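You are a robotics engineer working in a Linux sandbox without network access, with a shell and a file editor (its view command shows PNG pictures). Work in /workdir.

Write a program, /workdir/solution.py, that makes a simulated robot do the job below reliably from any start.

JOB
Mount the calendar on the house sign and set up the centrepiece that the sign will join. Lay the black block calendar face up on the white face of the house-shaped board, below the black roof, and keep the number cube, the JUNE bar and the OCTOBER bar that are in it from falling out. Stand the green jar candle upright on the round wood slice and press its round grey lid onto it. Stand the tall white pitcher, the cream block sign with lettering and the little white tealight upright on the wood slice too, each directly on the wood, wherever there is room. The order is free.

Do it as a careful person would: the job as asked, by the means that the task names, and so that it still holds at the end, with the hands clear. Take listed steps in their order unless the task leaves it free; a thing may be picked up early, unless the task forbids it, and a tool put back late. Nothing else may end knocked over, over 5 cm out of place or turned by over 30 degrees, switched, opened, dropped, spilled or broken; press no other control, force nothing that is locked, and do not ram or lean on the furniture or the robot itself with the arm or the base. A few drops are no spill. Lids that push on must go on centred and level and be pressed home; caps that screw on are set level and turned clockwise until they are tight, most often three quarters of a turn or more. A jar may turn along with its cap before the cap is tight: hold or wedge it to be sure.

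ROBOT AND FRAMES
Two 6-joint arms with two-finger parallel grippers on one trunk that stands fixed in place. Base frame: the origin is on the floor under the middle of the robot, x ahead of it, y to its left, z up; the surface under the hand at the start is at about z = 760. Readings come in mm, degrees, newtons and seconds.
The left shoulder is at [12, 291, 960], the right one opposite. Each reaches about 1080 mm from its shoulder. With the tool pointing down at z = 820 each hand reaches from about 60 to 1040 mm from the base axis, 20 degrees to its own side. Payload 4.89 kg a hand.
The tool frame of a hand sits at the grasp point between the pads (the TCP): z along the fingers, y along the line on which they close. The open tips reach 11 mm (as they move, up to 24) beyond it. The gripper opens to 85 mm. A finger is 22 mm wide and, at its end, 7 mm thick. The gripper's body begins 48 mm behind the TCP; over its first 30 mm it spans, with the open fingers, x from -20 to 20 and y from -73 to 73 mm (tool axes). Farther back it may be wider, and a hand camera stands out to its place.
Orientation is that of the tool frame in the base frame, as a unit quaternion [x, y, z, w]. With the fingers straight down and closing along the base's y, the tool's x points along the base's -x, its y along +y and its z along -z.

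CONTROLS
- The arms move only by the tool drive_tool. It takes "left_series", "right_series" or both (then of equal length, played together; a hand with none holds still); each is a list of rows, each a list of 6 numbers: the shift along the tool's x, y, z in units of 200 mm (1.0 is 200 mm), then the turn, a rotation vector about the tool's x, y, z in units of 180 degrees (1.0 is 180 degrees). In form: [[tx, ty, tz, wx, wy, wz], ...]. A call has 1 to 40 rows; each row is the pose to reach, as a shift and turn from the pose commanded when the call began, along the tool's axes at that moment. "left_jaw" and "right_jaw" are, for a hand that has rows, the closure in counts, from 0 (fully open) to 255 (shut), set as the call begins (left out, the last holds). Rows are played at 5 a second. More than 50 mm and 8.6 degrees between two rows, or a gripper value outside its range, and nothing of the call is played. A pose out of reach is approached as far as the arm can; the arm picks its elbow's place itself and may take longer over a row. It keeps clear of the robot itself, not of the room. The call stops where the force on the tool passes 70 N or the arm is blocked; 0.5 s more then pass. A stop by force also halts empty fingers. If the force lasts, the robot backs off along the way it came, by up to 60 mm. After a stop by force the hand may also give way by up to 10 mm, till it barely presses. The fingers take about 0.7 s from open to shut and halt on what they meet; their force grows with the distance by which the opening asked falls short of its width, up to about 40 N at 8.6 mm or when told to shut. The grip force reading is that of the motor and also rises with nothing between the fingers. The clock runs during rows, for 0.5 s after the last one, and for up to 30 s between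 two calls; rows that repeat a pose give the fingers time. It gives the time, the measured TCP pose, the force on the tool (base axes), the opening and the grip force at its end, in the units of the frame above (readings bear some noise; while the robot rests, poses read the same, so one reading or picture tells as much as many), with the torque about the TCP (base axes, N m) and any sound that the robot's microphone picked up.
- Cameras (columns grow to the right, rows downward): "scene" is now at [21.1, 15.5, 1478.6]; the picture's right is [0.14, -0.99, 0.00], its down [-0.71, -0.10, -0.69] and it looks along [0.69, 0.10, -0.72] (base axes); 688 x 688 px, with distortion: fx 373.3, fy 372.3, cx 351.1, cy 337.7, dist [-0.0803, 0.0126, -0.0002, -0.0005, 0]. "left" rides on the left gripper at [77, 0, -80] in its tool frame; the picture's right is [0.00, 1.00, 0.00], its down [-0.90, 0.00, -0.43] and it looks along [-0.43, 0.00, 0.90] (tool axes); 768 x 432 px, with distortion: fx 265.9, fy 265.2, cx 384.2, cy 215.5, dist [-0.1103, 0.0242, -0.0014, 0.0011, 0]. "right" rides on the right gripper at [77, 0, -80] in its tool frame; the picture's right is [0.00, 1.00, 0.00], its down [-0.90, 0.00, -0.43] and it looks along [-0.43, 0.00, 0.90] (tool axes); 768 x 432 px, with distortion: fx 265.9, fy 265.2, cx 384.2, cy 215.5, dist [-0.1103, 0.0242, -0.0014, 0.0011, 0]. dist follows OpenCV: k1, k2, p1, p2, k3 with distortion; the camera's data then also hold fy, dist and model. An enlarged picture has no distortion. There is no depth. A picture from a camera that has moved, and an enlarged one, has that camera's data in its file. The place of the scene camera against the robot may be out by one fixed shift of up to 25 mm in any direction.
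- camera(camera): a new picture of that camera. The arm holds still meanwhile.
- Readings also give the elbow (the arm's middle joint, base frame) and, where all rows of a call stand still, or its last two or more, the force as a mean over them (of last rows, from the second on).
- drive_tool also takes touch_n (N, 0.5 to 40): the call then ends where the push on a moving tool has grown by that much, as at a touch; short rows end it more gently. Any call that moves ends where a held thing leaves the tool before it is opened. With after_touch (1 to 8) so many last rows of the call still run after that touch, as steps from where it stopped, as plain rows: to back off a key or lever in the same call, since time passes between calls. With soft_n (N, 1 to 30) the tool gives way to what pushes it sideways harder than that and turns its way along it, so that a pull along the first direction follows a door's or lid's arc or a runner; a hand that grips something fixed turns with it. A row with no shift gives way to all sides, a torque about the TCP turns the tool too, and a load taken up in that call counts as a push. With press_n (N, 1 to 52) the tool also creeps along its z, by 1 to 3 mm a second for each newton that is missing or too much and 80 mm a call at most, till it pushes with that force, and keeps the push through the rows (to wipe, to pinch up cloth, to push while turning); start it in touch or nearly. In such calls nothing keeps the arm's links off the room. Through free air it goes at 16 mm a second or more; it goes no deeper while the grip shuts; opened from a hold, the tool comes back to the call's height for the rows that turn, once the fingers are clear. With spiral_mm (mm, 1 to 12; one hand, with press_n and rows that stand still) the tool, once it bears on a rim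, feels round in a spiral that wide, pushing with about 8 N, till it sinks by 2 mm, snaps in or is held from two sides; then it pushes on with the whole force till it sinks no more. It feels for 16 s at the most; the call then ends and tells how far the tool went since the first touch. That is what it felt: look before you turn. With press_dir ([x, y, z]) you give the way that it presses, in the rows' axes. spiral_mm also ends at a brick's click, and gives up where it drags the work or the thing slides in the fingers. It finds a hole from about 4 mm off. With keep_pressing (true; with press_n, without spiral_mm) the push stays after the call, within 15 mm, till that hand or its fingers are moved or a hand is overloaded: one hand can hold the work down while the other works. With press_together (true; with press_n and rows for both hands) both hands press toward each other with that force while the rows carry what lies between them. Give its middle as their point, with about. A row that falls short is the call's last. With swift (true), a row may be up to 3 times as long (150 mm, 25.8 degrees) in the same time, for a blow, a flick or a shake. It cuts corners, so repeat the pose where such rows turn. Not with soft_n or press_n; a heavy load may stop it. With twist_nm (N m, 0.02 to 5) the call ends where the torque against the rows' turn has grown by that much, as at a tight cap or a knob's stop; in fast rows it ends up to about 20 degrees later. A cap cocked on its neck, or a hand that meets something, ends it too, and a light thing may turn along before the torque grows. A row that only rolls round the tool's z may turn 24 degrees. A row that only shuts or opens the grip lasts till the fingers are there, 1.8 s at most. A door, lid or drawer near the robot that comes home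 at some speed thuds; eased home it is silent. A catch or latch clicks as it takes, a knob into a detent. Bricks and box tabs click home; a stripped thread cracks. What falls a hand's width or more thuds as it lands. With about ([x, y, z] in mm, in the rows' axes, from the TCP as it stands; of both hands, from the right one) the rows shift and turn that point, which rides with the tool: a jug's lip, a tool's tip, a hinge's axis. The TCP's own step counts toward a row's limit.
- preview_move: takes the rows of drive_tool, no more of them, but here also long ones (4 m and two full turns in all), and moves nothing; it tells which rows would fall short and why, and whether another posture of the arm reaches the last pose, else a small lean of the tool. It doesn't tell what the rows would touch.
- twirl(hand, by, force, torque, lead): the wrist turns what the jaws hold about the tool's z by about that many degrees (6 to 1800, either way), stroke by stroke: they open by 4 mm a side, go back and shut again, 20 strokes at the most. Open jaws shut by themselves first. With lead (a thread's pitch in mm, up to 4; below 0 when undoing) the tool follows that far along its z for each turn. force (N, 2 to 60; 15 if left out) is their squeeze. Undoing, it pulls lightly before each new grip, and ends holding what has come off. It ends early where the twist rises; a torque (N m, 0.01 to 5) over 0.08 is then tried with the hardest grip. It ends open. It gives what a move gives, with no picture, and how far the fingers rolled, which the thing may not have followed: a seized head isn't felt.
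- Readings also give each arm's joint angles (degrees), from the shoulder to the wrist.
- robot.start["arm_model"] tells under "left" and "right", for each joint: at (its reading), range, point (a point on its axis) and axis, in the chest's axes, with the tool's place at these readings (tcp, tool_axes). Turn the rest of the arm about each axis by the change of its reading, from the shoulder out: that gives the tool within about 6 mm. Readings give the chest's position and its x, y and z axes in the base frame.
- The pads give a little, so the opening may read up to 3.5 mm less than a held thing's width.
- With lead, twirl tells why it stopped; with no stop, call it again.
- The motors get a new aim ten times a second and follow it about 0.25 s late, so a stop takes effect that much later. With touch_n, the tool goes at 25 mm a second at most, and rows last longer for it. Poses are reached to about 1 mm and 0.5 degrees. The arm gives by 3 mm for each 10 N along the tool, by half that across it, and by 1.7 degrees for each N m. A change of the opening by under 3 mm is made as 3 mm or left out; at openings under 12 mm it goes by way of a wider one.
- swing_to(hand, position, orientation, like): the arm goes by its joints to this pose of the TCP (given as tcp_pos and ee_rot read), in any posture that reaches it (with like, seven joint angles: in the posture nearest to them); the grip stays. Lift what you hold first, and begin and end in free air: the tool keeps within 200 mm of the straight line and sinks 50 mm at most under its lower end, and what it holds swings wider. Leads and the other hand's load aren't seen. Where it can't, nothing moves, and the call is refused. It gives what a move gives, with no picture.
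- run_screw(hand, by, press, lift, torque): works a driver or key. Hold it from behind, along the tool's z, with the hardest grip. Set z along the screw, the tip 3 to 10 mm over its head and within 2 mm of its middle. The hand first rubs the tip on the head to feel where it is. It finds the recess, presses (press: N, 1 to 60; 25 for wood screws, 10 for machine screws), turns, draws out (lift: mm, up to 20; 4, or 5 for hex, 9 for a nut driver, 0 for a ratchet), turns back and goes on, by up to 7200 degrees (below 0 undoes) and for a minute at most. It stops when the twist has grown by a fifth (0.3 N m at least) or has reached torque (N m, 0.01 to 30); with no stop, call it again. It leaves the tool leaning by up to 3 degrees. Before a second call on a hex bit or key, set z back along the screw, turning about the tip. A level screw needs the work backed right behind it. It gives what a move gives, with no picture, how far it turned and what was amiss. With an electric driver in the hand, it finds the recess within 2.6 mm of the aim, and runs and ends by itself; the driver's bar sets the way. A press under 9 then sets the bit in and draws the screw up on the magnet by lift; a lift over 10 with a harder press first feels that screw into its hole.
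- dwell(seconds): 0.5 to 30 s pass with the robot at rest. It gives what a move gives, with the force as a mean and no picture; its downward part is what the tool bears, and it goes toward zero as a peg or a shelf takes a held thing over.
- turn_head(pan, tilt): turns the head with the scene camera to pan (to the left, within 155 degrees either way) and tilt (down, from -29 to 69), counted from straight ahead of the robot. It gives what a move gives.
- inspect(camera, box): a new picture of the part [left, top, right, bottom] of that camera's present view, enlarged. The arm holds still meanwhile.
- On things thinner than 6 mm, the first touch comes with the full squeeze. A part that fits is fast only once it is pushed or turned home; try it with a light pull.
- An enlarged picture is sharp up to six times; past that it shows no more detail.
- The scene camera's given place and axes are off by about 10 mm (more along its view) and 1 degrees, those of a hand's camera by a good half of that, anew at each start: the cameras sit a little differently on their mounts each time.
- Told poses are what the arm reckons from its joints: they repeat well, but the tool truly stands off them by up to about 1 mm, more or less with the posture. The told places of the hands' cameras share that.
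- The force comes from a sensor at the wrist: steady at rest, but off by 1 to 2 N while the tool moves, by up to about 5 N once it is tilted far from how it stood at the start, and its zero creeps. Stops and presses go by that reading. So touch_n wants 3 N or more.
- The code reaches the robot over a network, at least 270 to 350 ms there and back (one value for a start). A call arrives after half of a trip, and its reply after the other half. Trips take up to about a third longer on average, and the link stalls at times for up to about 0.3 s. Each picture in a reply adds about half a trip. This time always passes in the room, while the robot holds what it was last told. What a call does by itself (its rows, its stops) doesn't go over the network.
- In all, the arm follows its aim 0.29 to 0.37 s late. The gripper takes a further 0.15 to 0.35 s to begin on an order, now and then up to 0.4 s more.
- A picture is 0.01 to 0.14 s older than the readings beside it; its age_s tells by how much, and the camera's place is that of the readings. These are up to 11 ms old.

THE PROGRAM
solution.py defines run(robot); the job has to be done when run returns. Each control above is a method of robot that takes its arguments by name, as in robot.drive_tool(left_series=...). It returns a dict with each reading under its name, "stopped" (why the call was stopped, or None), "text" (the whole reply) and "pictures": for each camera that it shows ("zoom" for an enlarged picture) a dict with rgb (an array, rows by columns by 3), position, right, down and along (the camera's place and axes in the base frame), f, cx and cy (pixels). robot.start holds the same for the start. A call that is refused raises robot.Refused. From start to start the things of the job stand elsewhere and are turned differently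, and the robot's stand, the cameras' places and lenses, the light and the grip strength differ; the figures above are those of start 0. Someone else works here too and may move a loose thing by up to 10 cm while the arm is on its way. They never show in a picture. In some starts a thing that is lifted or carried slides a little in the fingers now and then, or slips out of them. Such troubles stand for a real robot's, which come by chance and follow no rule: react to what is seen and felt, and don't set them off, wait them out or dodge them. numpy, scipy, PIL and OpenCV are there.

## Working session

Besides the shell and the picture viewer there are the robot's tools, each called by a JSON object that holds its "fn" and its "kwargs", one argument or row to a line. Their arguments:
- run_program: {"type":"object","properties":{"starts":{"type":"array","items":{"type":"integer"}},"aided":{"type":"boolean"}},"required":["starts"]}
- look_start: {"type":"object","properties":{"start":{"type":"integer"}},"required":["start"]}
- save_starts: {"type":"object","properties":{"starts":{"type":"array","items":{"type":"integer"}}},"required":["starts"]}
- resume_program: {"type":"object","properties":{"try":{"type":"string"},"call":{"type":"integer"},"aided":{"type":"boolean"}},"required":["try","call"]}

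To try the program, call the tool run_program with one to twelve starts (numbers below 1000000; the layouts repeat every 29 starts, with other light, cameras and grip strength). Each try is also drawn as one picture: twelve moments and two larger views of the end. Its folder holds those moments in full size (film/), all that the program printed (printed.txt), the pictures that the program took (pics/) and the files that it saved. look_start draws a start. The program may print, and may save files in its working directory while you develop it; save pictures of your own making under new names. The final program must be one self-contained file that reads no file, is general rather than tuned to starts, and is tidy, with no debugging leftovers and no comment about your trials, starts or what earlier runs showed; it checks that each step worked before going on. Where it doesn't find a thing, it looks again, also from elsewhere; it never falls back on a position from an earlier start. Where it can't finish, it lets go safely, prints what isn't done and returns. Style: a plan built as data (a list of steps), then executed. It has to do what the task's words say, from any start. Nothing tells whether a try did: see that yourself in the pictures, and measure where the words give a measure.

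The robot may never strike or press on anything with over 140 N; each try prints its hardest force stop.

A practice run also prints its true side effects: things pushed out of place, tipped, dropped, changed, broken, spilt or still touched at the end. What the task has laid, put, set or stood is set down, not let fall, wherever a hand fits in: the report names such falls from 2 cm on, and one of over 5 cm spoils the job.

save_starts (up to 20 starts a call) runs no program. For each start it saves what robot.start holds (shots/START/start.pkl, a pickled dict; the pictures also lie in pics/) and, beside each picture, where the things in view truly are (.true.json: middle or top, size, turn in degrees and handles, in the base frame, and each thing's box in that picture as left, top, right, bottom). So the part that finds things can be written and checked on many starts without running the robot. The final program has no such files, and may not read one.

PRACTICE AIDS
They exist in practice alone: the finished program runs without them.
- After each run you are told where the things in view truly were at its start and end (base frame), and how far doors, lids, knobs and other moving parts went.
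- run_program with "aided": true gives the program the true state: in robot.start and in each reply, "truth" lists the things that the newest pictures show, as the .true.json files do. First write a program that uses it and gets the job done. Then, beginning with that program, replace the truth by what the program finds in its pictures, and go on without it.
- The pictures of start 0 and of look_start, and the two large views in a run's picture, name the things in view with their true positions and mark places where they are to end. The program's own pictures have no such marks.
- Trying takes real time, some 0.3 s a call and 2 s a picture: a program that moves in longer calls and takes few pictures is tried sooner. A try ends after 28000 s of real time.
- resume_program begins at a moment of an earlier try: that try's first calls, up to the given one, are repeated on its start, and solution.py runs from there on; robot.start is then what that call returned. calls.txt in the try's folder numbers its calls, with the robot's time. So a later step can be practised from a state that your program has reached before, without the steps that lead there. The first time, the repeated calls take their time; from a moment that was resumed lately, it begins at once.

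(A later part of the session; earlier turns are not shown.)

{"fn": "run_program", "kwargs": {
  "starts": [451,454,201]
}}

```text
start 451: the program ran to its end; ended at 1248 s after 581 calls; force stops 0; side effects: none; picture: runs/042_start451/film.png
truly, at the start (base frame, mm): block calendar middle [840.0, 86.0, 777.0], turned 84.0 degrees; house sign front top [915.0, -87.0, 765.0], turned -102.0 degrees; jar candle middle [583.0, -227.0, 804.0], turned -91.0 degrees; wood slice top [570.0, 20.0, 785.0], turned -90.0 degrees; white pitcher middle [466.0, 387.0, 890.0], turned -85.0 degrees; block sign middle [564.0, -405.0, 797.0], turned 48.0 degrees; tealight middle [779.0, -189.0, 768.0], turned 167.0 degrees; wood slice middle [573.0, 20.0, 772.0], turned -90.0 degrees; wood offcut middle [719.0, 141.0, 764.0], turned -105.0 degrees; candle lid middle [460.0, -240.0, 767.0], turned -90.0 degrees; wood offcut middle [745.0, 193.0, 764.0], turned -50.0 degrees; glue gun trigger middle [815.0, -378.0, 776.0], turned to -0.0 degrees (shut 0.0, open 17.0); glue gun middle [813.0, -389.0, 776.0], turned -67.0 degrees; glue gun cord middle [735.0, -559.0, 768.0]; loaded glue stick middle [834.0, -262.0, 776.0], slid to 0.0 (shut 0.0, open 126.0); blank plaque middle [735.0, 330.0, 766.0], turned -86.0 degrees
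truly, at the end (base frame, mm): block calendar middle [919.0, -92.0, 782.0], turned -103.0 degrees; house sign front top [915.0, -87.0, 765.0], turned -102.0 degrees; jar candle middle [595.0, -57.0, 829.0], turned -103.0 degrees; wood slice top [570.0, 20.0, 785.0], turned -90.0 degrees; white pitcher middle [612.0, 91.0, 915.0], turned -92.0 degrees; block sign middle [483.0, 29.0, 822.0], turned 90.0 degrees; tealight middle [673.0, 8.0, 793.0], turned -152.0 degrees
truly, parts that move: glue gun trigger turns from 0 (shut) to 17 (open) degrees: -0 at the start, -0 to -0 on the way, -0 at the end; loaded glue stick slides from 0 (shut) to 126 (open) mm: 0 at the start, 0 to 0 on the way, 0 at the end; feed carriage slides from 0 (shut) to 5 (open) mm: -0 at the start, -0 to -0 on the way, -0 at the end; outlet switch turns from -9 (shut) to 9 (open) degrees: 9 at the start, 9 to 9 on the way, 9 at the end; bottom third trim cabinet drawer slides from 0 (shut) to 125 (open) mm: 0 at the start, 0 to 0 on the way, 0 at the end; ink pad lid turns from 0 (shut) to 175 (open) degrees: -0 at the start, -0 to -0 on the way, -0 at the end; bottom right trim cabinet drawer slides from 0 (shut) to 125 (open) mm: 0 at the start, 0 to 0 on the way, 0 at the end
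[334] stand the jar candle on the wood slice: stopped in row 5 (right hand): the force on the tool changed by as much as was asked; the commanded pose now lies on the row's line, as far along as the tool got
[365] stand the jar candle on the wood slice: the fingers met something on their way to the jar
[396] stand the jar candle on the wood slice: the fingers met something on their way to the jar
[427] stand the jar candle on the wood slice: the fingers met something on their way to the jar
[461] stand the jar candle on the wood slice: the fingers closed to 10 mm, not on the jar
[498] stand the jar candle on the wood slice: the fingers closed to 11 mm, not on the jar
[644] stand the jar candle on the wood slice: the jar is not to be seen
[755] stand the jar candle on the wood slice: the fingers closed to 11 mm, not on the jar
[909] stand the jar candle on the wood slice: the jar is not to be seen
[958] lay the lid on the jar: the jar is not on the slice yet
[974] press the lid home: the lid is not on the jar
[1073] stand the jar candle on the wood slice: the fingers closed to 10 mm, not on the jar
[1096] stand the jar candle on the wood slice: the fingers closed to 10 mm, not on the jar
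[1120] stand the jar candle on the wood slice: the fingers closed to 10 mm, not on the jar
[1175] lay the lid on the jar: there is no room for two hands round the lid
[1180] press the lid home: the lid is not on the jar
[1225] lay the lid on the jar: there is no room for two hands round the lid
[1230] press the lid home: the lid is not on the jar
[1248] Not done: lay the lid on the jar; press the lid home

start 454: the program ran to its end; ended at 677 s after 276 calls; force stops 0; side effects: none; picture: runs/042_start454/film.png
truly, at the start (base frame, mm): block calendar middle [921.0, 77.0, 777.0], turned 79.0 degrees; house sign front top [965.0, -137.0, 765.0], turned -102.0 degrees; jar candle middle [650.0, -290.0, 804.0], turned -90.0 degrees; wood slice top [620.0, -30.0, 785.0], turned -90.0 degrees; white pitcher middle [581.0, 382.0, 890.0], turned 75.0 degrees; block sign middle [487.0, -390.0, 797.0], turned -16.0 degrees; tealight middle [826.0, -193.0, 768.0], turned 102.0 degrees; candle lid middle [510.0, -290.0, 767.0], turned -90.0 degrees; wood slice middle [623.0, -30.0, 772.0], turned -90.0 degrees; wood offcut middle [769.0, 92.0, 764.0], turned -105.0 degrees
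truly, at the end (base frame, mm): block calendar middle [965.0, -139.0, 782.0], turned -103.0 degrees; house sign front top [965.0, -137.0, 765.0], turned -102.0 degrees; jar candle middle [642.0, -106.0, 829.0], turned -90.0 degrees; wood slice top [620.0, -30.0, 785.0], turned -90.0 degrees; white pitcher middle [625.0, 47.0, 915.0], turned 60.0 degrees; block sign middle [532.0, -23.0, 822.0], turned 90.0 degrees; tealight middle [722.0, -41.0, 793.0], turned 57.0 degrees
truly, parts that move: loaded glue stick slides from 0 (shut) to 126 (open) mm: 0 at the start, 0 to 0 on the way, 0 at the end; glue gun trigger turns from 0 (shut) to 17 (open) degrees: -0 at the start, -0 to -0 on the way, -0 at the end; feed carriage slides from 0 (shut) to 5 (open) mm: -0 at the start, -0 to -0 on the way, -0 at the end
[677] All done.

start 201: the program ran to its end; ended at 576 s after 242 calls; force stops 0; side effects: none; picture: runs/042_start201/film.png
truly, at the start (base frame, mm): block calendar middle [913.0, 184.0, 777.0], turned 179.0 degrees; house sign front top [915.0, -37.0, 765.0], turned -102.0 degrees; jar candle middle [600.0, -190.0, 804.0], turned -90.0 degrees; wood slice top [570.0, 70.0, 785.0], turned -90.0 degrees; white pitcher middle [548.0, 458.0, 890.0], turned 164.0 degrees; block sign middle [502.0, -459.0, 797.0], turned -45.0 degrees; tealight middle [736.0, -157.0, 768.0], turned 118.0 degrees; wood slice middle [573.0, 70.0, 772.0], turned -90.0 degrees; glue gun trigger middle [816.0, -328.0, 776.0], turned to -0.0 degrees (shut 0.0, open 17.0); glue gun middle [813.0, -339.0, 776.0], turned -67.0 degrees; glue gun cord middle [735.0, -509.0, 768.0]; wood offcut middle [719.0, 191.0, 764.0], turned -105.0 degrees;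 loaded glue stick middle [834.0, -212.0, 776.0], slid to 0.0 (shut 0.0, open 126.0); wood offcut middle [745.0, 243.0, 764.0], turned -50.0 degrees; drip tile middle [909.0, -402.0, 762.0], turned -67.0 degrees; candle lid middle [460.0, -190.0, 767.0], turned -90.0 degrees
truly, at the end (base frame, mm): block calendar middle [919.0, -39.0, 782.0], turned -102.0 degrees; house sign front top [915.0, -37.0, 765.0], turned -102.0 degrees; jar candle middle [592.0, -5.0, 829.0], turned -90.0 degrees; wood slice top [570.0, 70.0, 785.0], turned -90.0 degrees; white pitcher middle [580.0, 156.0, 915.0], turned 58.0 degrees; block sign middle [482.0, 80.0, 822.0], turned -90.0 degrees; tealight middle [672.0, 60.0, 793.0], turned 125.0 degrees
truly, parts that move: glue gun trigger turns from 0 (shut) to 17 (open) degrees: -0 at the start, -0 to -0 on the way, -0 at the end; loaded glue stick slides from 0 (shut) to 126 (open) mm: 0 at the start, 0 to 0 on the way, 0 at the end; feed carriage slides from 0 (shut) to 5 (open) mm: -0 at the start, -0 to -0 on the way, -0 at the end; outlet switch turns from -9 (shut) to 9 (open) degrees: 9 at the start, 9 to 9 on the way, 9 at the end
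[576] All done.
```

```bash
cd /workdir && cp final_b.py solution.py; for d in runs/042*; do echo $d; grep -h "LEG\|PRINT" $d/log.txt | sed 's/ #[0-9]*\]/]/; s/LEG //' | cut -c1-130; done
```

```text
runs/042_start201
[ 171.7] down unloaded 0.0 z 5.0
[ 235.2] down unloaded -0.6 z 24.2
[ 267.3] gripped w 5 z -0 h 15 F [-1.2  0.6 -0.1] T [-13.  -6.  -6.] gf 19.2 op 5.2
[ 269.5] lifted w 5 z 16 h 15 F [-0.4 -0.3 -5.7] T [25. -5. -0.] gf 19.3 op 5.2
[ 272.9] plain w 5 z 36 h 15 F [-0.3 -1.  -6.1] T [15. -7. -1.] gf 19.9 op 5.2
[ 276.4] rest  w 5 z 35 h 15 F [-0.2  0.3 -5.7] T [33.  1. -2.] gf 19.1 op 5.2
[ 279.2] plain w 5 z 35 h 15 F [-0.3 -0.6 -6. ] T [24. -7. -3.] gf 19.3 op 5.2
[ 282.8] rest  w 5 z 35 h 15 F [-0.3 -0.6 -6.1] T [22. -6. -1.] gf 19.7 op 5.2
[ 285.3] down unloaded 0.3 z 24.9
[ 313.3] gripped w 25 z 0 h -45 F [-0.3 -0.2  0.4] T [-2. -1. -2.] gf 20.8 op 25.2
[ 315.7] lifted w 25 z 16 h -45 F [-0.8 -0.1 -1.3] T [-9. -7.  1.] gf 21.0 op 25.2
[ 318.6] plain w 25 z 16 h -49 F [-0.7  0.1 -0.8] T [-6. -8. -1.] gf 20.8 op 25.2
[ 322.3] rest  w 25 z 17 h -53 F [ 0.  -0.6 -1.1] T [-6.  6. -2.] gf 21.1 op 25.2
[ 325.3] plain w 25 z 23 h -57 F [-0.6 -0.6 -1. ] T [-10.   3.   0.] gf 20.9 op 25.2
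[ 328.9] rest  w 25 z 24 h -61 F [ 0.4 -0.6 -1.2] T [2. 9. 1.] gf 21.0 op 25.2
[ 331.8] plain w 25 z 24 h -65 F [-0.1 -0.3 -1. ] T [-4.  3. -0.] gf 21.3 op 24.8
[ 335.3] rest  w 25 z 24 h -69 F [-0.6 -0.8 -0.7] T [-10.   7.  -1.] gf 21.1 op 24.8
[ 338.4] plain w 25 z 35 h -72 F [-0.2 -0.7 -1.2] T [-5.  9.  1.] gf 20.4 op 24.8
[ 341.8] rest  w 25 z 35 h -76 F [-0.5 -0.7 -1.2] T [-8.  8. -2.] gf 21.0 op 24.8
[ 344.9] plain w 25 z 36 h -80 F [ 0.2 -0.7 -1.4] T [ 1.  8. -1.] gf 21.1 op 24.8
[ 348.4] rest  w 25 z 34 h -84 F [-0.3 -1.  -0.7] T [-5. 14. -1.] gf 20.6 op 24.8
[ 351.3] plain w 25 z 35 h -88 F [-0.1 -0.6 -1. ] T [-2.  8. -0.] gf 20.9 op 24.8
[ 354.0] rest  w 25 z 35 h -90 F [-0.5 -0.8 -1.1] T [-7. 11. -0.] gf 20.5 op 24.8
[ 355.9] down unloaded 0.3 z 32.3
[ 487.1] gripped w 7 z 0 h 76 F [ 0.5 -0.2  0.3] T [-0. -1.  1.] gf 20.6 op 5.9
[ 489.3] lifted w 7 z 16 h 75 F [-0.4  0.6 -3.2] T [-5.  8.  0.] gf 21.1 op 5.9
[ 492.2] plain w 7 z 16 h 61 F [ 0.1 -0.5 -3.2] T [-18.  -5.   1.] gf 20.2 op 5.9
[ 495.8] rest  w 7 z 16 h 45 F [-0.6 -0.7 -3.4] T [-11. -14.   1.] gf 20.6 op 5.9
[ 499.1] plain w 7 z 35 h 30 F [-0.5  0.2 -4.4] T [-4. -5.  2.] gf 20.2 op 5.9
[ 502.6] rest  w 7 z 35 h 16 F [-0.5  0.3 -3.2] T [-6. -8. -0.] gf 20.9 op 5.9
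[ 505.6] plain w 7 z 35 h -0 F [-0.3  0.1 -3.7] T [-11.  -6.   1.] gf 20.5 op 5.9
[ 509.0] rest  w 7 z 36 h -15 F [-0.9  0.3 -3.8] T [-11. -16.   1.] gf 20.2 op 5.9
[ 512.0] plain w 7 z 35 h -30 F [-0.3  0.3 -3.6] T [-10.  -8.   2.] gf 20.6 op 5.9
[ 514.3] down unloaded -0.4 z 26.2
[ 576.0] PRINT All done.
runs/042_start451
[ 193.4] down unloaded 0.7 z 25.1
[ 244.9] down unloaded -0.1 z 5.7
[ 292.5] down unloaded -0.3 z 27.2
[ 318.5] gripped w 5 z -0 h -0 F [-0.6  1.4 -0.3] T [ 5.  5. -9.] gf 34.6 op 6.4
[ 320.8] lifted w 5 z 16 h -0 F [-0.1 -0.1 -6.9] T [27. -2.  1.] gf 35.1 op 6.4
[ 324.0] plain w 5 z 35 h 0 F [ 0.  -0.7 -7.4] T [18. -3.  1.] gf 34.5 op 6.4
[ 326.9] rest  STOP w 5 z 35 h 0 F [-0.9  0.3 -6.2] T [ 34. -15.   2.] gf 35.0 op 6.4
[ 329.2] down unloaded -0.5 z 27.1
[ 333.9] PRINT stand the jar candle on the wood slice: stopped in row 5 (right hand): the force on the tool changed by as much as 
[ 364.9] PRINT stand the jar candle on the wood slice: the fingers met something on their way to the jar
[ 396.1] PRINT stand the jar candle on the wood slice: the fingers met something on their way to the jar
[ 427.2] PRINT stand the jar candle on the wood slice: the fingers met something on their way to the jar
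[ 460.6] PRINT stand the jar candle on the wood slice: the fingers closed to 10 mm, not on the jar
[ 498.2] PRINT stand the jar candle on the wood slice: the fingers closed to 11 mm, not on the jar
[ 643.9] PRINT stand the jar candle on the wood slice: the jar is not to be seen
[ 671.2] gripped w 25 z 0 h 48 F [-0.2  0.2 -0.7] T [10.  2. -3.] gf 35.2 op 24.8
[ 676.8] lifted w 25 z 116 h 48 F [-0.3 -0.5 -1.7] T [-1. -7.  2.] gf 34.8 op 24.8
[ 679.7] plain w 25 z 116 h 52 F [ 0.7 -0.7 -1.6] T [-12.  -4.   3.] gf 34.2 op 24.8
[ 683.3] rest  w 25 z 116 h 56 F [-0.2 -1.  -1.8] T [ -4. -14.   1.] gf 35.0 op 24.8
[ 686.1] plain w 25 z 116 h 61 F [ 0.3  0.4 -1.9] T [0. 7. 0.] gf 34.3 op 24.8
[ 690.1] rest  w 25 z 135 h 65 F [-0.8 -0.3 -1.8] T [10. -6.  2.] gf 34.9 op 24.8
[ 693.0] plain w 25 z 135 h 69 F [-0.3 -0.7 -2. ] T [  1. -10.   1.] gf 35.1 op 24.8
[ 696.5] rest  w 25 z 135 h 73 F [ 0.1  0.2 -1.8] T [-1.  1.  1.] gf 34.6 op 24.8
[ 699.5] plain w 25 z 135 h 77 F [ 0.2  0.3 -2.1] T [-0.  3.  1.] gf 34.6 op 24.8
[ 703.0] rest  w 25 z 135 h 81 F [ 0.7 -0.4 -2. ] T [-11.  -4.   1.] gf 34.7 op 24.8
[ 705.9] plain w 25 z 135 h 86 F [ 0.8  0.1 -1.4] T [-9.  5. -0.] gf 34.9 op 24.8
[ 709.4] rest  w 25 z 135 h 90 F [-0.2  0.2 -1.8] T [5. 2. 1.] gf 34.7 op 24.8
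[ 722.9] down unloaded -0.9 z 25.3
[ 755.2] PRINT stand the jar candle on the wood slice: the fingers closed to 11 mm, not on the jar
[ 908.7] PRINT stand the jar candle on the wood slice: the jar is not to be seen
[ 957.7] PRINT lay the lid on the jar: the jar is not on the slice yet
[ 973.9] PRINT press the lid home: the lid is not on the jar
[ 996.7] gripped w 7 z -0 h 6 F [-0.2 -0.9  0.3] T [-11.   3.   2.] gf 34.5 op 6.0
[ 999.0] lifted w 7 z 16 h 6 F [ 0.  -0.1 -3.8] T [-14.   2.   6.] gf 34.9 op 6.0
[1002.0] plain w 7 z 16 h 5 F [-0.1 -0.4 -3.6] T [-14.  -0.   3.] gf 34.4 op 6.0
[1005.4] rest  w 7 z 16 h 4 F [ 0.1 -0.4 -3.7] T [-16.   5.   4.] gf 34.4 op 6.0
[1008.8] plain w 7 z 35 h 4 F [-0.2 -0.4 -4. ] T [-18.   0.   5.] gf 34.5 op 6.0
[1012.3] rest  w 7 z 35 h 2 F [-0.2 -0.3 -3.8] T [-14.  -4.   6.] gf 34.7 op 6.0
[1015.3] plain w 7 z 35 h 2 F [-0.4 -0.4 -3.7] T [-15.  -6.   7.] gf 34.4 op 6.0
[1018.8] rest  w 7 z 35 h 1 F [ 0.1 -0.3 -3.7] T [-14.   2.   3.] gf 34.5 op 6.0
[1021.7] plain w 7 z 35 h 0 F [ 0.3 -0.1 -3.7] T [-13.   8.   3.] gf 33.4 op 6.0
[1024.3] down unloaded 0.2 z 24.6
[1073.3] PRINT stand the jar candle on the wood slice: the fingers closed to 10 mm, not on the jar
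[1096.3] PRINT stand the jar candle on the wood slice: the fingers closed to 10 mm, not on the jar
[1120.0] PRINT stand the jar candle on the wood slice: the fingers closed to 10 mm, not on the jar
[1140.7] gripped w 5 z 0 h 0 F [0.  0.1 1.3] T [-63.   1.  -3.] gf 34.7 op 8.8
[1143.5] lifted w 5 z 35 h -0 F [-0.2 -1.  -7.5] T [13. -2.  0.] gf 32.3 op 4.3
[1146.3] plain w 5 z 35 h 0 F [ 0.5 -0.9 -7.5] T [17.  7. -1.] gf 32.2 op 4.3
[1149.7] rest  w 5 z 35 h 0 F [-0.1 -0.8 -6.8] T [19.  0. -1.] gf 32.3 op 4.3
[1152.5] plain w 5 z 35 h 0 F [-0.7 -1.1 -7. ] T [ 12. -12.   0.] gf 32.5 op 4.3
[1155.0] rest  w 5 z 35 h 0 F [ 0.5 -0.9 -6.9] T [17.  6. -4.] gf 31.9 op 4.3
[1157.1] down unloaded -0.8 z 29.7
[1174.6] PRINT lay the lid on the jar: there is no room for two hands round the lid
[1180.3] PRINT press the lid home: the lid is not on the jar
[1224.8] PRINT lay the lid on the jar: there is no room for two hands round the lid
[1230.5] PRINT press the lid home: the lid is not on the jar
[1247.9] PRINT Not done: lay the lid on the jar; press the lid home
runs/042_start454
[ 177.0] gripped w 7 z -0 h -15 F [0.5 0.6 1.1] T [12.  4.  1.] gf 34.4 op 6.0
[ 179.2] lifted w 7 z 17 h -16 F [-0.1 -0.2 -2.5] T [ 9. -1.  3.] gf 34.9 op 6.0
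[ 181.9] plain w 7 z 16 h -16 F [-0.1 -0.8 -2.5] T [ 2. -1.  2.] gf 34.2 op 6.0
[ 185.3] rest  w 7 z 16 h -16 F [ 0.  -0.9 -2.3] T [2. 1. 1.] gf 34.2 op 6.0
[ 188.5] down unloaded 0.8 z -0.2
[ 247.1] down unloaded 0.3 z 24.7
[ 301.2] down unloaded 1.8 z 5.7
[ 343.7] down unloaded 0.8 z 25.3
[ 369.9] gripped w 5 z -0 h 0 F [-0.1  1.5  1.2] T [-9.  2. -3.] gf 35.1 op 6.5
[ 372.1] lifted w 5 z 16 h -0 F [ 0.  -0.3 -5.3] T [27. -1. -1.] gf 34.5 op 6.5
[ 375.4] plain w 5 z 35 h 0 F [ 0.1  0.2 -5.3] T [31. -1. -1.] gf 35.2 op 6.5
[ 378.8] rest  w 5 z 34 h -0 F [ 0.2 -0.6 -5. ] T [22. -1. -3.] gf 34.8 op 6.5
[ 381.6] plain w 5 z 36 h 0 F [ 0.3 -0.7 -5.3] T [21.  1. -2.] gf 35.3 op 6.5
[ 385.0] rest  w 5 z 35 h -0 F [ 0.3 -1.  -5.4] T [16.  2. -2.] gf 34.6 op 6.5
[ 387.6] down unloaded 1.3 z 25.0
[ 414.2] gripped w 25 z 0 h -16 F [0.2 0.  1.2] T [ 5.  1. -4.] gf 35.0 op 24.7
[ 416.4] lifted w 25 z 15 h -16 F [ 0.3 -0.2 -1.1] T [1. 4. 0.] gf 34.5 op 24.7
[ 419.3] plain w 25 z 24 h -3 F [-0.1 -0.5 -0.4] T [-7. -5. -1.] gf 34.7 op 24.7
[ 422.8] rest  w 25 z 24 h 11 F [-0.2 -0.6 -0.4] T [-6. -5. -2.] gf 34.5 op 24.7
[ 425.6] plain w 25 z 23 h 24 F [ 0.  -0.8 -0.4] T [-9. -6.  0.] gf 35.2 op 24.7
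[ 429.2] rest  w 25 z 35 h 37 F [-0.1 -0.8 -0.1] T [-5. -7. -2.] gf 34.9 op 24.7
[ 432.0] plain w 25 z 35 h 51 F [-0.3 -0.7 -0.3] T [ -0. -10.  -3.] gf 34.6 op 24.7
[ 435.5] rest  w 25 z 35 h 64 F [ 0.  -0.7 -0.4] T [-1. -7. -1.] gf 35.0 op 24.7
[ 438.4] plain w 25 z 34 h 77 F [ 0.  -0.3 -0.8] T [ 0. -4. -1.] gf 34.9 op 24.7
[ 441.8] rest  w 25 z 35 h 90 F [ 0.1 -0.7 -0.5] T [ 1. -7.  0.] gf 35.0 op 24.7
[ 444.2] down unloaded 0.8 z 25.3
[ 568.8] gripped w 7 z 0 h -13 F [0.4 0.4 1.3] T [5. 5. 1.] gf 34.1 op 6.0
[ 571.0] lifted w 7 z 15 h -13 F [-0.1  0.  -2.4] T [15. -2.  1.] gf 34.6 op 6.0
[ 573.9] plain w 7 z 17 h -15 F [ 0.   0.4 -2.4] T [20. -0.  2.] gf 34.4 op 6.0
[ 577.4] rest  w 7 z 16 h -16 F [-0.1 -0.1 -2.5] T [12. -1.  2.] gf 34.4 op 6.0
[ 580.3] plain w 7 z 16 h -19 F [ 0.   0.4 -2.5] T [20. -2.  2.] gf 34.3 op 6.0
[ 583.7] rest  w 7 z 16 h -20 F [-0.1  0.1 -2.4] T [16. -1.  2.] gf 34.1 op 6.0
[ 586.5] plain w 7 z 16 h -22 F [ 0.3  0.4 -2.5] T [20.  2.  0.] gf 34.0 op 6.0
[ 590.4] rest  w 7 z 35 h -24 F [ 0.2  0.  -2.3] T [15.  3.  2.] gf 34.5 op 6.0
[ 593.2] plain w 7 z 34 h -26 F [ 0.7 -0.2 -2.7] T [16. 10.  2.] gf 34.5 op 6.0
[ 596.6] rest  w 7 z 35 h -28 F [ 0.3  0.1 -2.3] T [17.  3.  1.] gf 33.9 op 6.0
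[ 599.4] plain w 7 z 36 h -30 F [ 0.4  0.2 -2.2] T [21.  4.  2.] gf 34.4 op 6.0
[ 601.9] down unloaded 0.8 z 25.2
[ 677.0] PRINT All done.
```

```bash
cd /workdir && ls && cat build.sh && wc -l p*.py solution.py
```

```text
D.pkl
__pycache__
audit.pkl
audit.py
audit_data.py
build.sh
cand.py
collect.py.txt
dat.py
dev.py
ends.py
exp1.py
exp2.py
exp3.py
exp4.py
exp_head.py
exp_state.py
final_a.py
final_b.py
fuzz.py
grid.py
lg.sh
lib.py
mont.py
odd.py
old
p1_geometry.py
p2_things.py
p3_vision.py
p4_motion.py
p5_finding.py
p6_handling.py
p7_plan.py
pics
pics.py
plan_sim.py
replay.py
runpics.py
runs
shots
sol_v1_dev.py
solution.py
start0
tr.py
vis.py
#!/bin/bash
# ./build.sh [extra dev file appended]
cd /workdir; cat p1_geometry.py p2_things.py p3_vision.py p4_motion.py p5_finding.py p6_handling.py p7_plan.py "$@" > solution.py
   162 p1_geometry.py
   146 p2_things.py
   193 p3_vision.py
   123 p4_motion.py
   142 p5_finding.py
   329 p6_handling.py
    76 p7_plan.py
     7 pics.py
    40 plan_sim.py
  1169 solution.py
  2387 total
```

```bash
cd /workdir && cat p1_geometry.py p2_things.py
```

```text
"""Lays the block calendar on the house sign and sets up the centrepiece on the wood slice.

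The head camera points out where things are; the hand cameras, calibrated at the start, measure them.
A hand pose is [x, y, z, heading, tilt, lean] and a thing's place is [x, y, z of its foot, yaw], in mm and degrees.
"""
from collections import Counter
from dataclasses import dataclass
from functools import cached_property
from itertools import product
from typing import Callable

import cv2
import numpy as np
from scipy.optimize import least_squares
from scipy.spatial.transform import Rotation

TABLE = 760.0
OPEN = 85.0
SIDE = {"left": 1, "right": -1}
UP = np.array([0.0, 0.0, 1.0])
FINGERS_DOWN = np.diag([-1.0, 1.0, -1.0])
HAND_CAMERA = np.array([77.0, 0.0, -80.0])
WORK_AREA = np.array([[370.0, -780.0], [1170.0, 740.0]])


class Trouble(Exception):
    """Something did not go as planned; the step may be tried again."""


class Blocked(Trouble):
    """The step cannot be done as things stand; other steps may change that."""


# ---------------------------------------------------------------- geometry

def wrap(angle, period=360.0):
    return (angle + period / 2) % period - period / 2


def direction(angle):
    a = np.radians(angle)
    return np.stack([np.cos(a), np.sin(a), np.zeros_like(a)], -1)


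def bearing(vector):
    return np.degrees(np.arctan2(vector[..., 1], vector[..., 0]))


def turned(points, angle):
    return Rotation.from_euler("z", angle, degrees=True).apply(np.array(points, float))


def to_world(place, points):
    return place[:3] + turned(points, place[3])


def apart(a, b):
    return float(np.hypot(a[0] - b[0], a[1] - b[1]))


def tool_axes(pose):
    angles = np.asarray(pose)[..., 3:] * [1, -1, 1]
    return Rotation.from_euler("ZYX", angles, degrees=True).as_matrix() @ FINGERS_DOWN


def raised(pose, height):
    return pose + [0, 0, height, 0, 0, 0]


def at_height(pose, z):
    return raised(pose, z - pose[2])


def backed(pose, distance):
    """The pose drawn back along the fingers."""
    return pose - np.r_[distance * tool_axes(pose)[:, 2], 0, 0, 0]


def tip_reach(opening):
    """How far the finger tips stand out beyond the TCP."""
    return np.sqrt(57.0 ** 2 - (opening / 2 - 6) ** 2) - 33


def resample(waypoints, step, turn, ease=False):
    """Poses along the waypoints, at most a step and a turn apart. Each waypoint may hold several hands' poses."""
    poses = [np.asarray(waypoints[0], float)]
    for a, b in zip(waypoints, waypoints[1:]):
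        shift = np.linalg.norm((b - a)[..., :3], axis=-1).max()
        twist = np.abs((b - a)[..., 3:]).sum(-1).max()
        count = max(shift / step, twist / turn, 0.5)
        shares = np.linspace(0, 1, int(np.ceil(count * (1.5 if ease else 1))) + 1)[1:]
        poses += [a + (b - a) * (s * s * (3 - 2 * s) if ease else s) for s in shares]
    return np.array(poses)


def gap(across, above):
    """Signed distance from an upright cylinder, from the gaps to its side and to its top."""
    return np.where((across > 0) & (above > 0), np.hypot(across, above), np.maximum(across, above))


def hand_balls(opening):
    """Balls (x, y, z, radius) in tool axes that cover the hand; the first eight are the finger tips."""
    half, tip = opening / 2, tip_reach(opening)
    balls = [(x, s * (half + 3), z, 5) for x, s, z in product((-7, 7), (-1, 1), (tip - 4, tip - 16))]
    for s in (-1, 1):
        balls += [(0, s * (half + 8), tip - 34, 15), (0, s * (half / 2 + 35), tip - 55, 17), (0, s * 54, -78, 18)]
    balls += [(0, 0, -68, 22), (85, 0, -96, 21), (-44, 0, -98, 21)]
    return np.array(balls + [(0, 0, z, 43) for z in (-120, -160, -200, -242, -275)], float)


class Arm:
    """Closed-form posture of one arm, to tell what it reaches and what it would brush."""

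    def __init__(self, model, chest):
        point, axis = np.array(model["point"]) + chest, np.array(model["axis"])
        left = axis[1]
        hand = np.array(model["tcp"]) + chest - point[5]
        self.base = point[0]
        self.upper_offset, self.fore_offset, self.hand_offset = (point[[1, 3, 5]] - self.base) @ left
        self.upper = np.linalg.norm(np.cross(point[3] - point[1], left))
        self.fore = np.linalg.norm(point[4] - point[3])
        self.wrist = abs(hand @ axis[5])
        self.tool = abs(hand @ axis[6])

    def outward(self, point):
        """The heading at which the wrist is in the middle of its range over this point."""
        d = np.asarray(point)[..., :2] - self.base[:2]
        return bearing(d) - np.degrees(np.arcsin(np.clip(self.hand_offset / np.linalg.norm(d, axis=-1), -1, 1)))

    def unwound(self, pose):
        middle = self.outward(pose)
        return np.r_[pose[:3], middle + wrap(pose[3] - middle), pose[4:]]

    def posture(self, poses, opening):
        """For each pose: whether it is in easy reach, and balls that cover the hand and the arm."""
        poses = np.atleast_2d(poses)
        axes = tool_axes(poses)
        knuckle = poses[:, :3] - self.tool * axes[:, :, 2]
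        heading = self.outward(knuckle)
        out, left = direction(heading), direction(heading + 90)
        link = np.cross(axes[:, :, 2], left)
        link /= np.linalg.norm(link, axis=1, keepdims=True)
        wrist = knuckle - self.wrist * link
        far, high = ((wrist - self.base) * out).sum(1), wrist[:, 2] - self.base[2]
        span = np.hypot(far, high)
        spread = (span ** 2 + self.upper ** 2 - self.fore ** 2) / (2 * span * self.upper)
        lift = np.arctan2(high, far) + np.arccos(np.clip(spread, -1, 1))
        elbow = self.base + self.upper * (out * np.cos(lift)[:, None] + UP * np.sin(lift)[:, None])
        roll = np.degrees(np.arccos(np.clip(-(axes[:, :, 0] * link).sum(1), -1, 1)))
        reached = (span < self.upper + self.fore - 8) & (far > 150) & (roll < 163) & (abs(poses[:, 3] - heading) < 180)
        fore_end = wrist + (self.fore_offset - self.hand_offset) * left
        links = [(self.base + self.upper_offset * left, elbow + self.upper_offset * left, 60, 8),
                 (elbow + self.fore_offset * left, fore_end, 50, 10),
                 (fore_end + 0.3 * (fore_end - wrist), wrist, 46, 5),
                 (wrist - 30 * link, knuckle, 46, 4)]
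        hand = hand_balls(opening)
        centres = [poses[:, None, :3] + np.einsum("nij,kj->nki", axes, hand[:, :3])]
        centres += [np.linspace(a, b, count, axis=1) for a, b, _, count in links]
        radii = np.concatenate([hand[:, 3]] + [np.full(count, radius) for _, _, radius, count in links])
        return reached, np.concatenate(centres, 1), radii


# ---------------------------------------------------------------- the things

def edge(start, end, top, near=None, bright=0):
    """Outline points with the thing on their left: x, y, z, z where seen from outside, normal, inner brightness."""
    start, end = np.array(start, float), np.array(end, float)
    count = max(2, int(np.linalg.norm(end - start) / 3))
    xy = np.linspace(start, end, 2 * count + 1)[1::2]
    return np.c_[xy, np.tile([top, top if near is None else near, bearing(end - start) - 90, bright], (count, 1))]


def chain(corners, *heights, **look):
    return np.vstack([edge(a, b, *heights, **look) for a, b in zip(corners, corners[1:])])


def arc(radius, top, near=None, bright=0, centre=(0, 0), span=(0, 360)):
    count = max(48, int(np.radians(span[1] - span[0]) * radius / 3))
    angles = np.linspace(*span, 2 * count + 1)[1::2]
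    heights = np.tile([top, top if near is None else near], (count, 1))
    return np.c_[centre + radius * direction(angles)[:, :2], heights, angles, np.full(count, bright)]


def ring(radius, z, count=12, centre=(0, 0)):
    return radius * direction(np.arange(count) * 360.0 / count) + [*centre, z]


def spots(z, *xy):
    return np.array([(x, y, z) for x, y in xy], float)


@dataclass(frozen=True)
class Thing:
    """What a thing looks like and the room that it takes."""
    outline: np.ndarray
    colours: tuple      # (colour, points that show it)
    body: tuple         # upright cylinders: x, y, radius, height
    period: float = 0   # the turn after which it looks the same; 0 if it is round
    sure: float = 0.6   # the match that tells it from other things
    lift: float = 16    # how high it is carried over the table; low for what would topple or spill in a fall

    @property
    def height(self):
        return max(part[3] for part in self.body)

    @property
    def radius(self):
        return np.hypot(*self.outline[:, :2].T).max()


SLICE_RIM = (166, 170, 172, 169, 165, 163, 161, 160, 163, 161, 159, 157, 154, 156, 158, 164, 168, 168,
             165, 165, 162, 166, 168, 169, 164, 160, 157, 153, 154, 158, 162, 162, 162, 161, 160, 165)
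THINGS = {  # each in its own frame, with the origin at its foot
    "calendar": Thing(
        np.vstack([arc(52.5, 3, 1, centre=(0, 23.5), span=(-35, 215)),
                   chain([(-48, -17), (-48, -76), (48, -76), (48, -17)], 3, 0, bright=-1),
                   edge((38, -20.5), (-38, -20.5), 33, bright=-1)]),
        (("dark", spots(33, (-35, -68), (0, -68), (35, -68), (35, -45), (35, -23), (0, -23), (-35, -23), (-35, -45))),
         ("pale", ring(36, 3, centre=(0, 23.5))[:7]),
         ("plaid", 47 * direction(np.array([25, 35, 45, 90, 105, 135, 165, 180, 195.0])) + [0, 23.5, 3])),
        ((-18, -46, 33, 34), (18, -46, 33, 34), (0, 23.5, 53, 3)), 360, 0.4, 20),
    "house": Thing(
        np.vstack([chain([(-56.5, 72), (-56.5, -78.5), (56.5, -78.5), (56.5, 72)], 5, bright=1),
                   chain([(57, 79), (0, 134.5), (-57, 79)], 8, bright=1),
                   chain([(30, 127), (0, 156), (-62, 96)], 8, bright=-1)]),
        (("dark", spots(8, *[(s * x, 145 - x) for s in (-1, 1) for x in (5, 20, 35, 50)], (39, 140))),
         ("pale", spots(5, (-30, 90), (0, 115), (30, 90)))),
        ((0, -25, 75, 5), (0, 75, 75, 8)), 360, 0.4),
    "slice": Thing(
        chain([SLICE_RIM[k % 36] * direction(10.0 * k)[:2] for k in range(37)], 25, bright=1),
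        (("sapwood", ring(146, 25, 36)),),
        ((0, 0, 174, 25),), 360, 0.45),
    "jar": Thing(
        np.vstack([arc(50, 88), arc(46, 88)]),
        (("green", ring(48, 88, 24)),),
        ((0, 0, 51, 88),)),
    "lid": Thing(
        arc(50.5, 12, 8),
        (("grey", np.vstack([ring(20, 14), ring(40, 14)])),),
        ((0, 0, 51, 14),)),
    "sign": Thing(
        chain([(-62.5, -12.5), (62.5, -12.5), (62.5, 12.5), (-62.5, 12.5), (-62.5, -12.5)], 75),
        (("cream", spots(75, *product(range(-55, 56, 22), (-7, 7)))),),
        tuple((x, 0, 16, 75) for x in (-52, -31, -10, 10, 31, 52)), 180, 0.72),
    "tealight": Thing(
        arc(19, 17),
        (("wax", ring(11, 16, 8)),),
        ((0, 0, 19, 20),), lift=42),
    "pitcher": Thing(
        np.vstack([arc(47, 255, span=(-25, 205)),
                   chain([(-40, -25), (-27, -42), (-7, -60)], 257), chain([(7, -60), (27, -42), (40, -25)], 257),
                   edge((6, 64), (6, 94), 205), edge((-6, 94), (-6, 64), 205)]),
        (("enamel", ring(44, 255, 16)),),
        ((0, 0, 62, 110), (0, 0, 56, 180), (0, 0, 49, 260), (0, -45, 20, 260), (0, 65, 16, 240), (0, 90, 16, 240)),
        360),
}


def body(name, place):
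    """The thing's cylinders in the base frame: x, y, z of the top, radius."""
    parts = np.array(THINGS[name].body, float)
    return np.c_[to_world(place, parts[:, [0, 1, 3]]), parts[:, 2]]


def side_gaps(name, place, obstacles):
    parts = body(name, place)
    return (np.linalg.norm(parts[:, None, :2] - obstacles[:, :2], axis=-1) - parts[:, 3:]).min(0) - obstacles[:, 3]


def spare_room(name, place, obstacles):
    return float(gap(side_gaps(name, place, obstacles), place[2] - obstacles[:, 2]).min())


@dataclass(frozen=True)
class Grip:
    pose: tuple      # of the hand, in the thing's own frame
    wide: float      # the opening to go in and out with
    squeeze: float   # the opening asked for
    width: float     # what lies between the pads

    def pose_at(self, place):
        return np.r_[to_world(place, self.pose[:3]), place[3] + self.pose[3], self.pose[4:]]

    def place_of(self, pose):
        yaw = pose[3] - self.pose[3]
        return np.r_[pose[:3] - turned(self.pose[:3], yaw), yaw]


def straddle(x, y, tips, heading, tilt, wide, squeeze, width):
    """The grip with the ends of the pads on both sides of (x, y) and their lowest corner at the height `tips`."""
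    reach, (cos, sin, _) = tip_reach(width), direction(float(tilt))
    tcp = [x, y, tips + reach * cos + 11 * abs(sin)] - direction(float(heading)) * (reach - 10) * sin
    return Grip((*tcp, heading, tilt, 0), wide, squeeze, width)


GRIPS = {  # the jar and the pitcher are wider than the gripper opens, so they are taken by the wall
    "calendar": [straddle(0, -46, 9, heading, tilt, wide, 0, width)
                 for heading, wide, width in ((0, 72, 51), (180, 72, 51), (90, OPEN, 76), (-90, OPEN, 76))
                 for tilt in (-40, -30, -20, 0, 10, 20, 25, 30, 35, 40)],
    "jar": [straddle(0, 48 * side, 65.5, 0, 0, 30, 0, 5) for side in (-1, 1)],
    "sign": [straddle(0, 0, tips, heading, tilt, 46, 0, 25)
             for tips, heading, tilt in product((35, 53), (0, 180), (0, 15))],
    "tealight": [straddle(0, 0, 4, 0, tilt, 54, 32, 38) for tilt in (0, 15, 30)],
    "pitcher": [Grip((45 * side, 0, 245, 90 * way, 0, 6 * side * way), 40, 0, 7)
                for side, way in product((-1, 1), repeat=2)],
}
```

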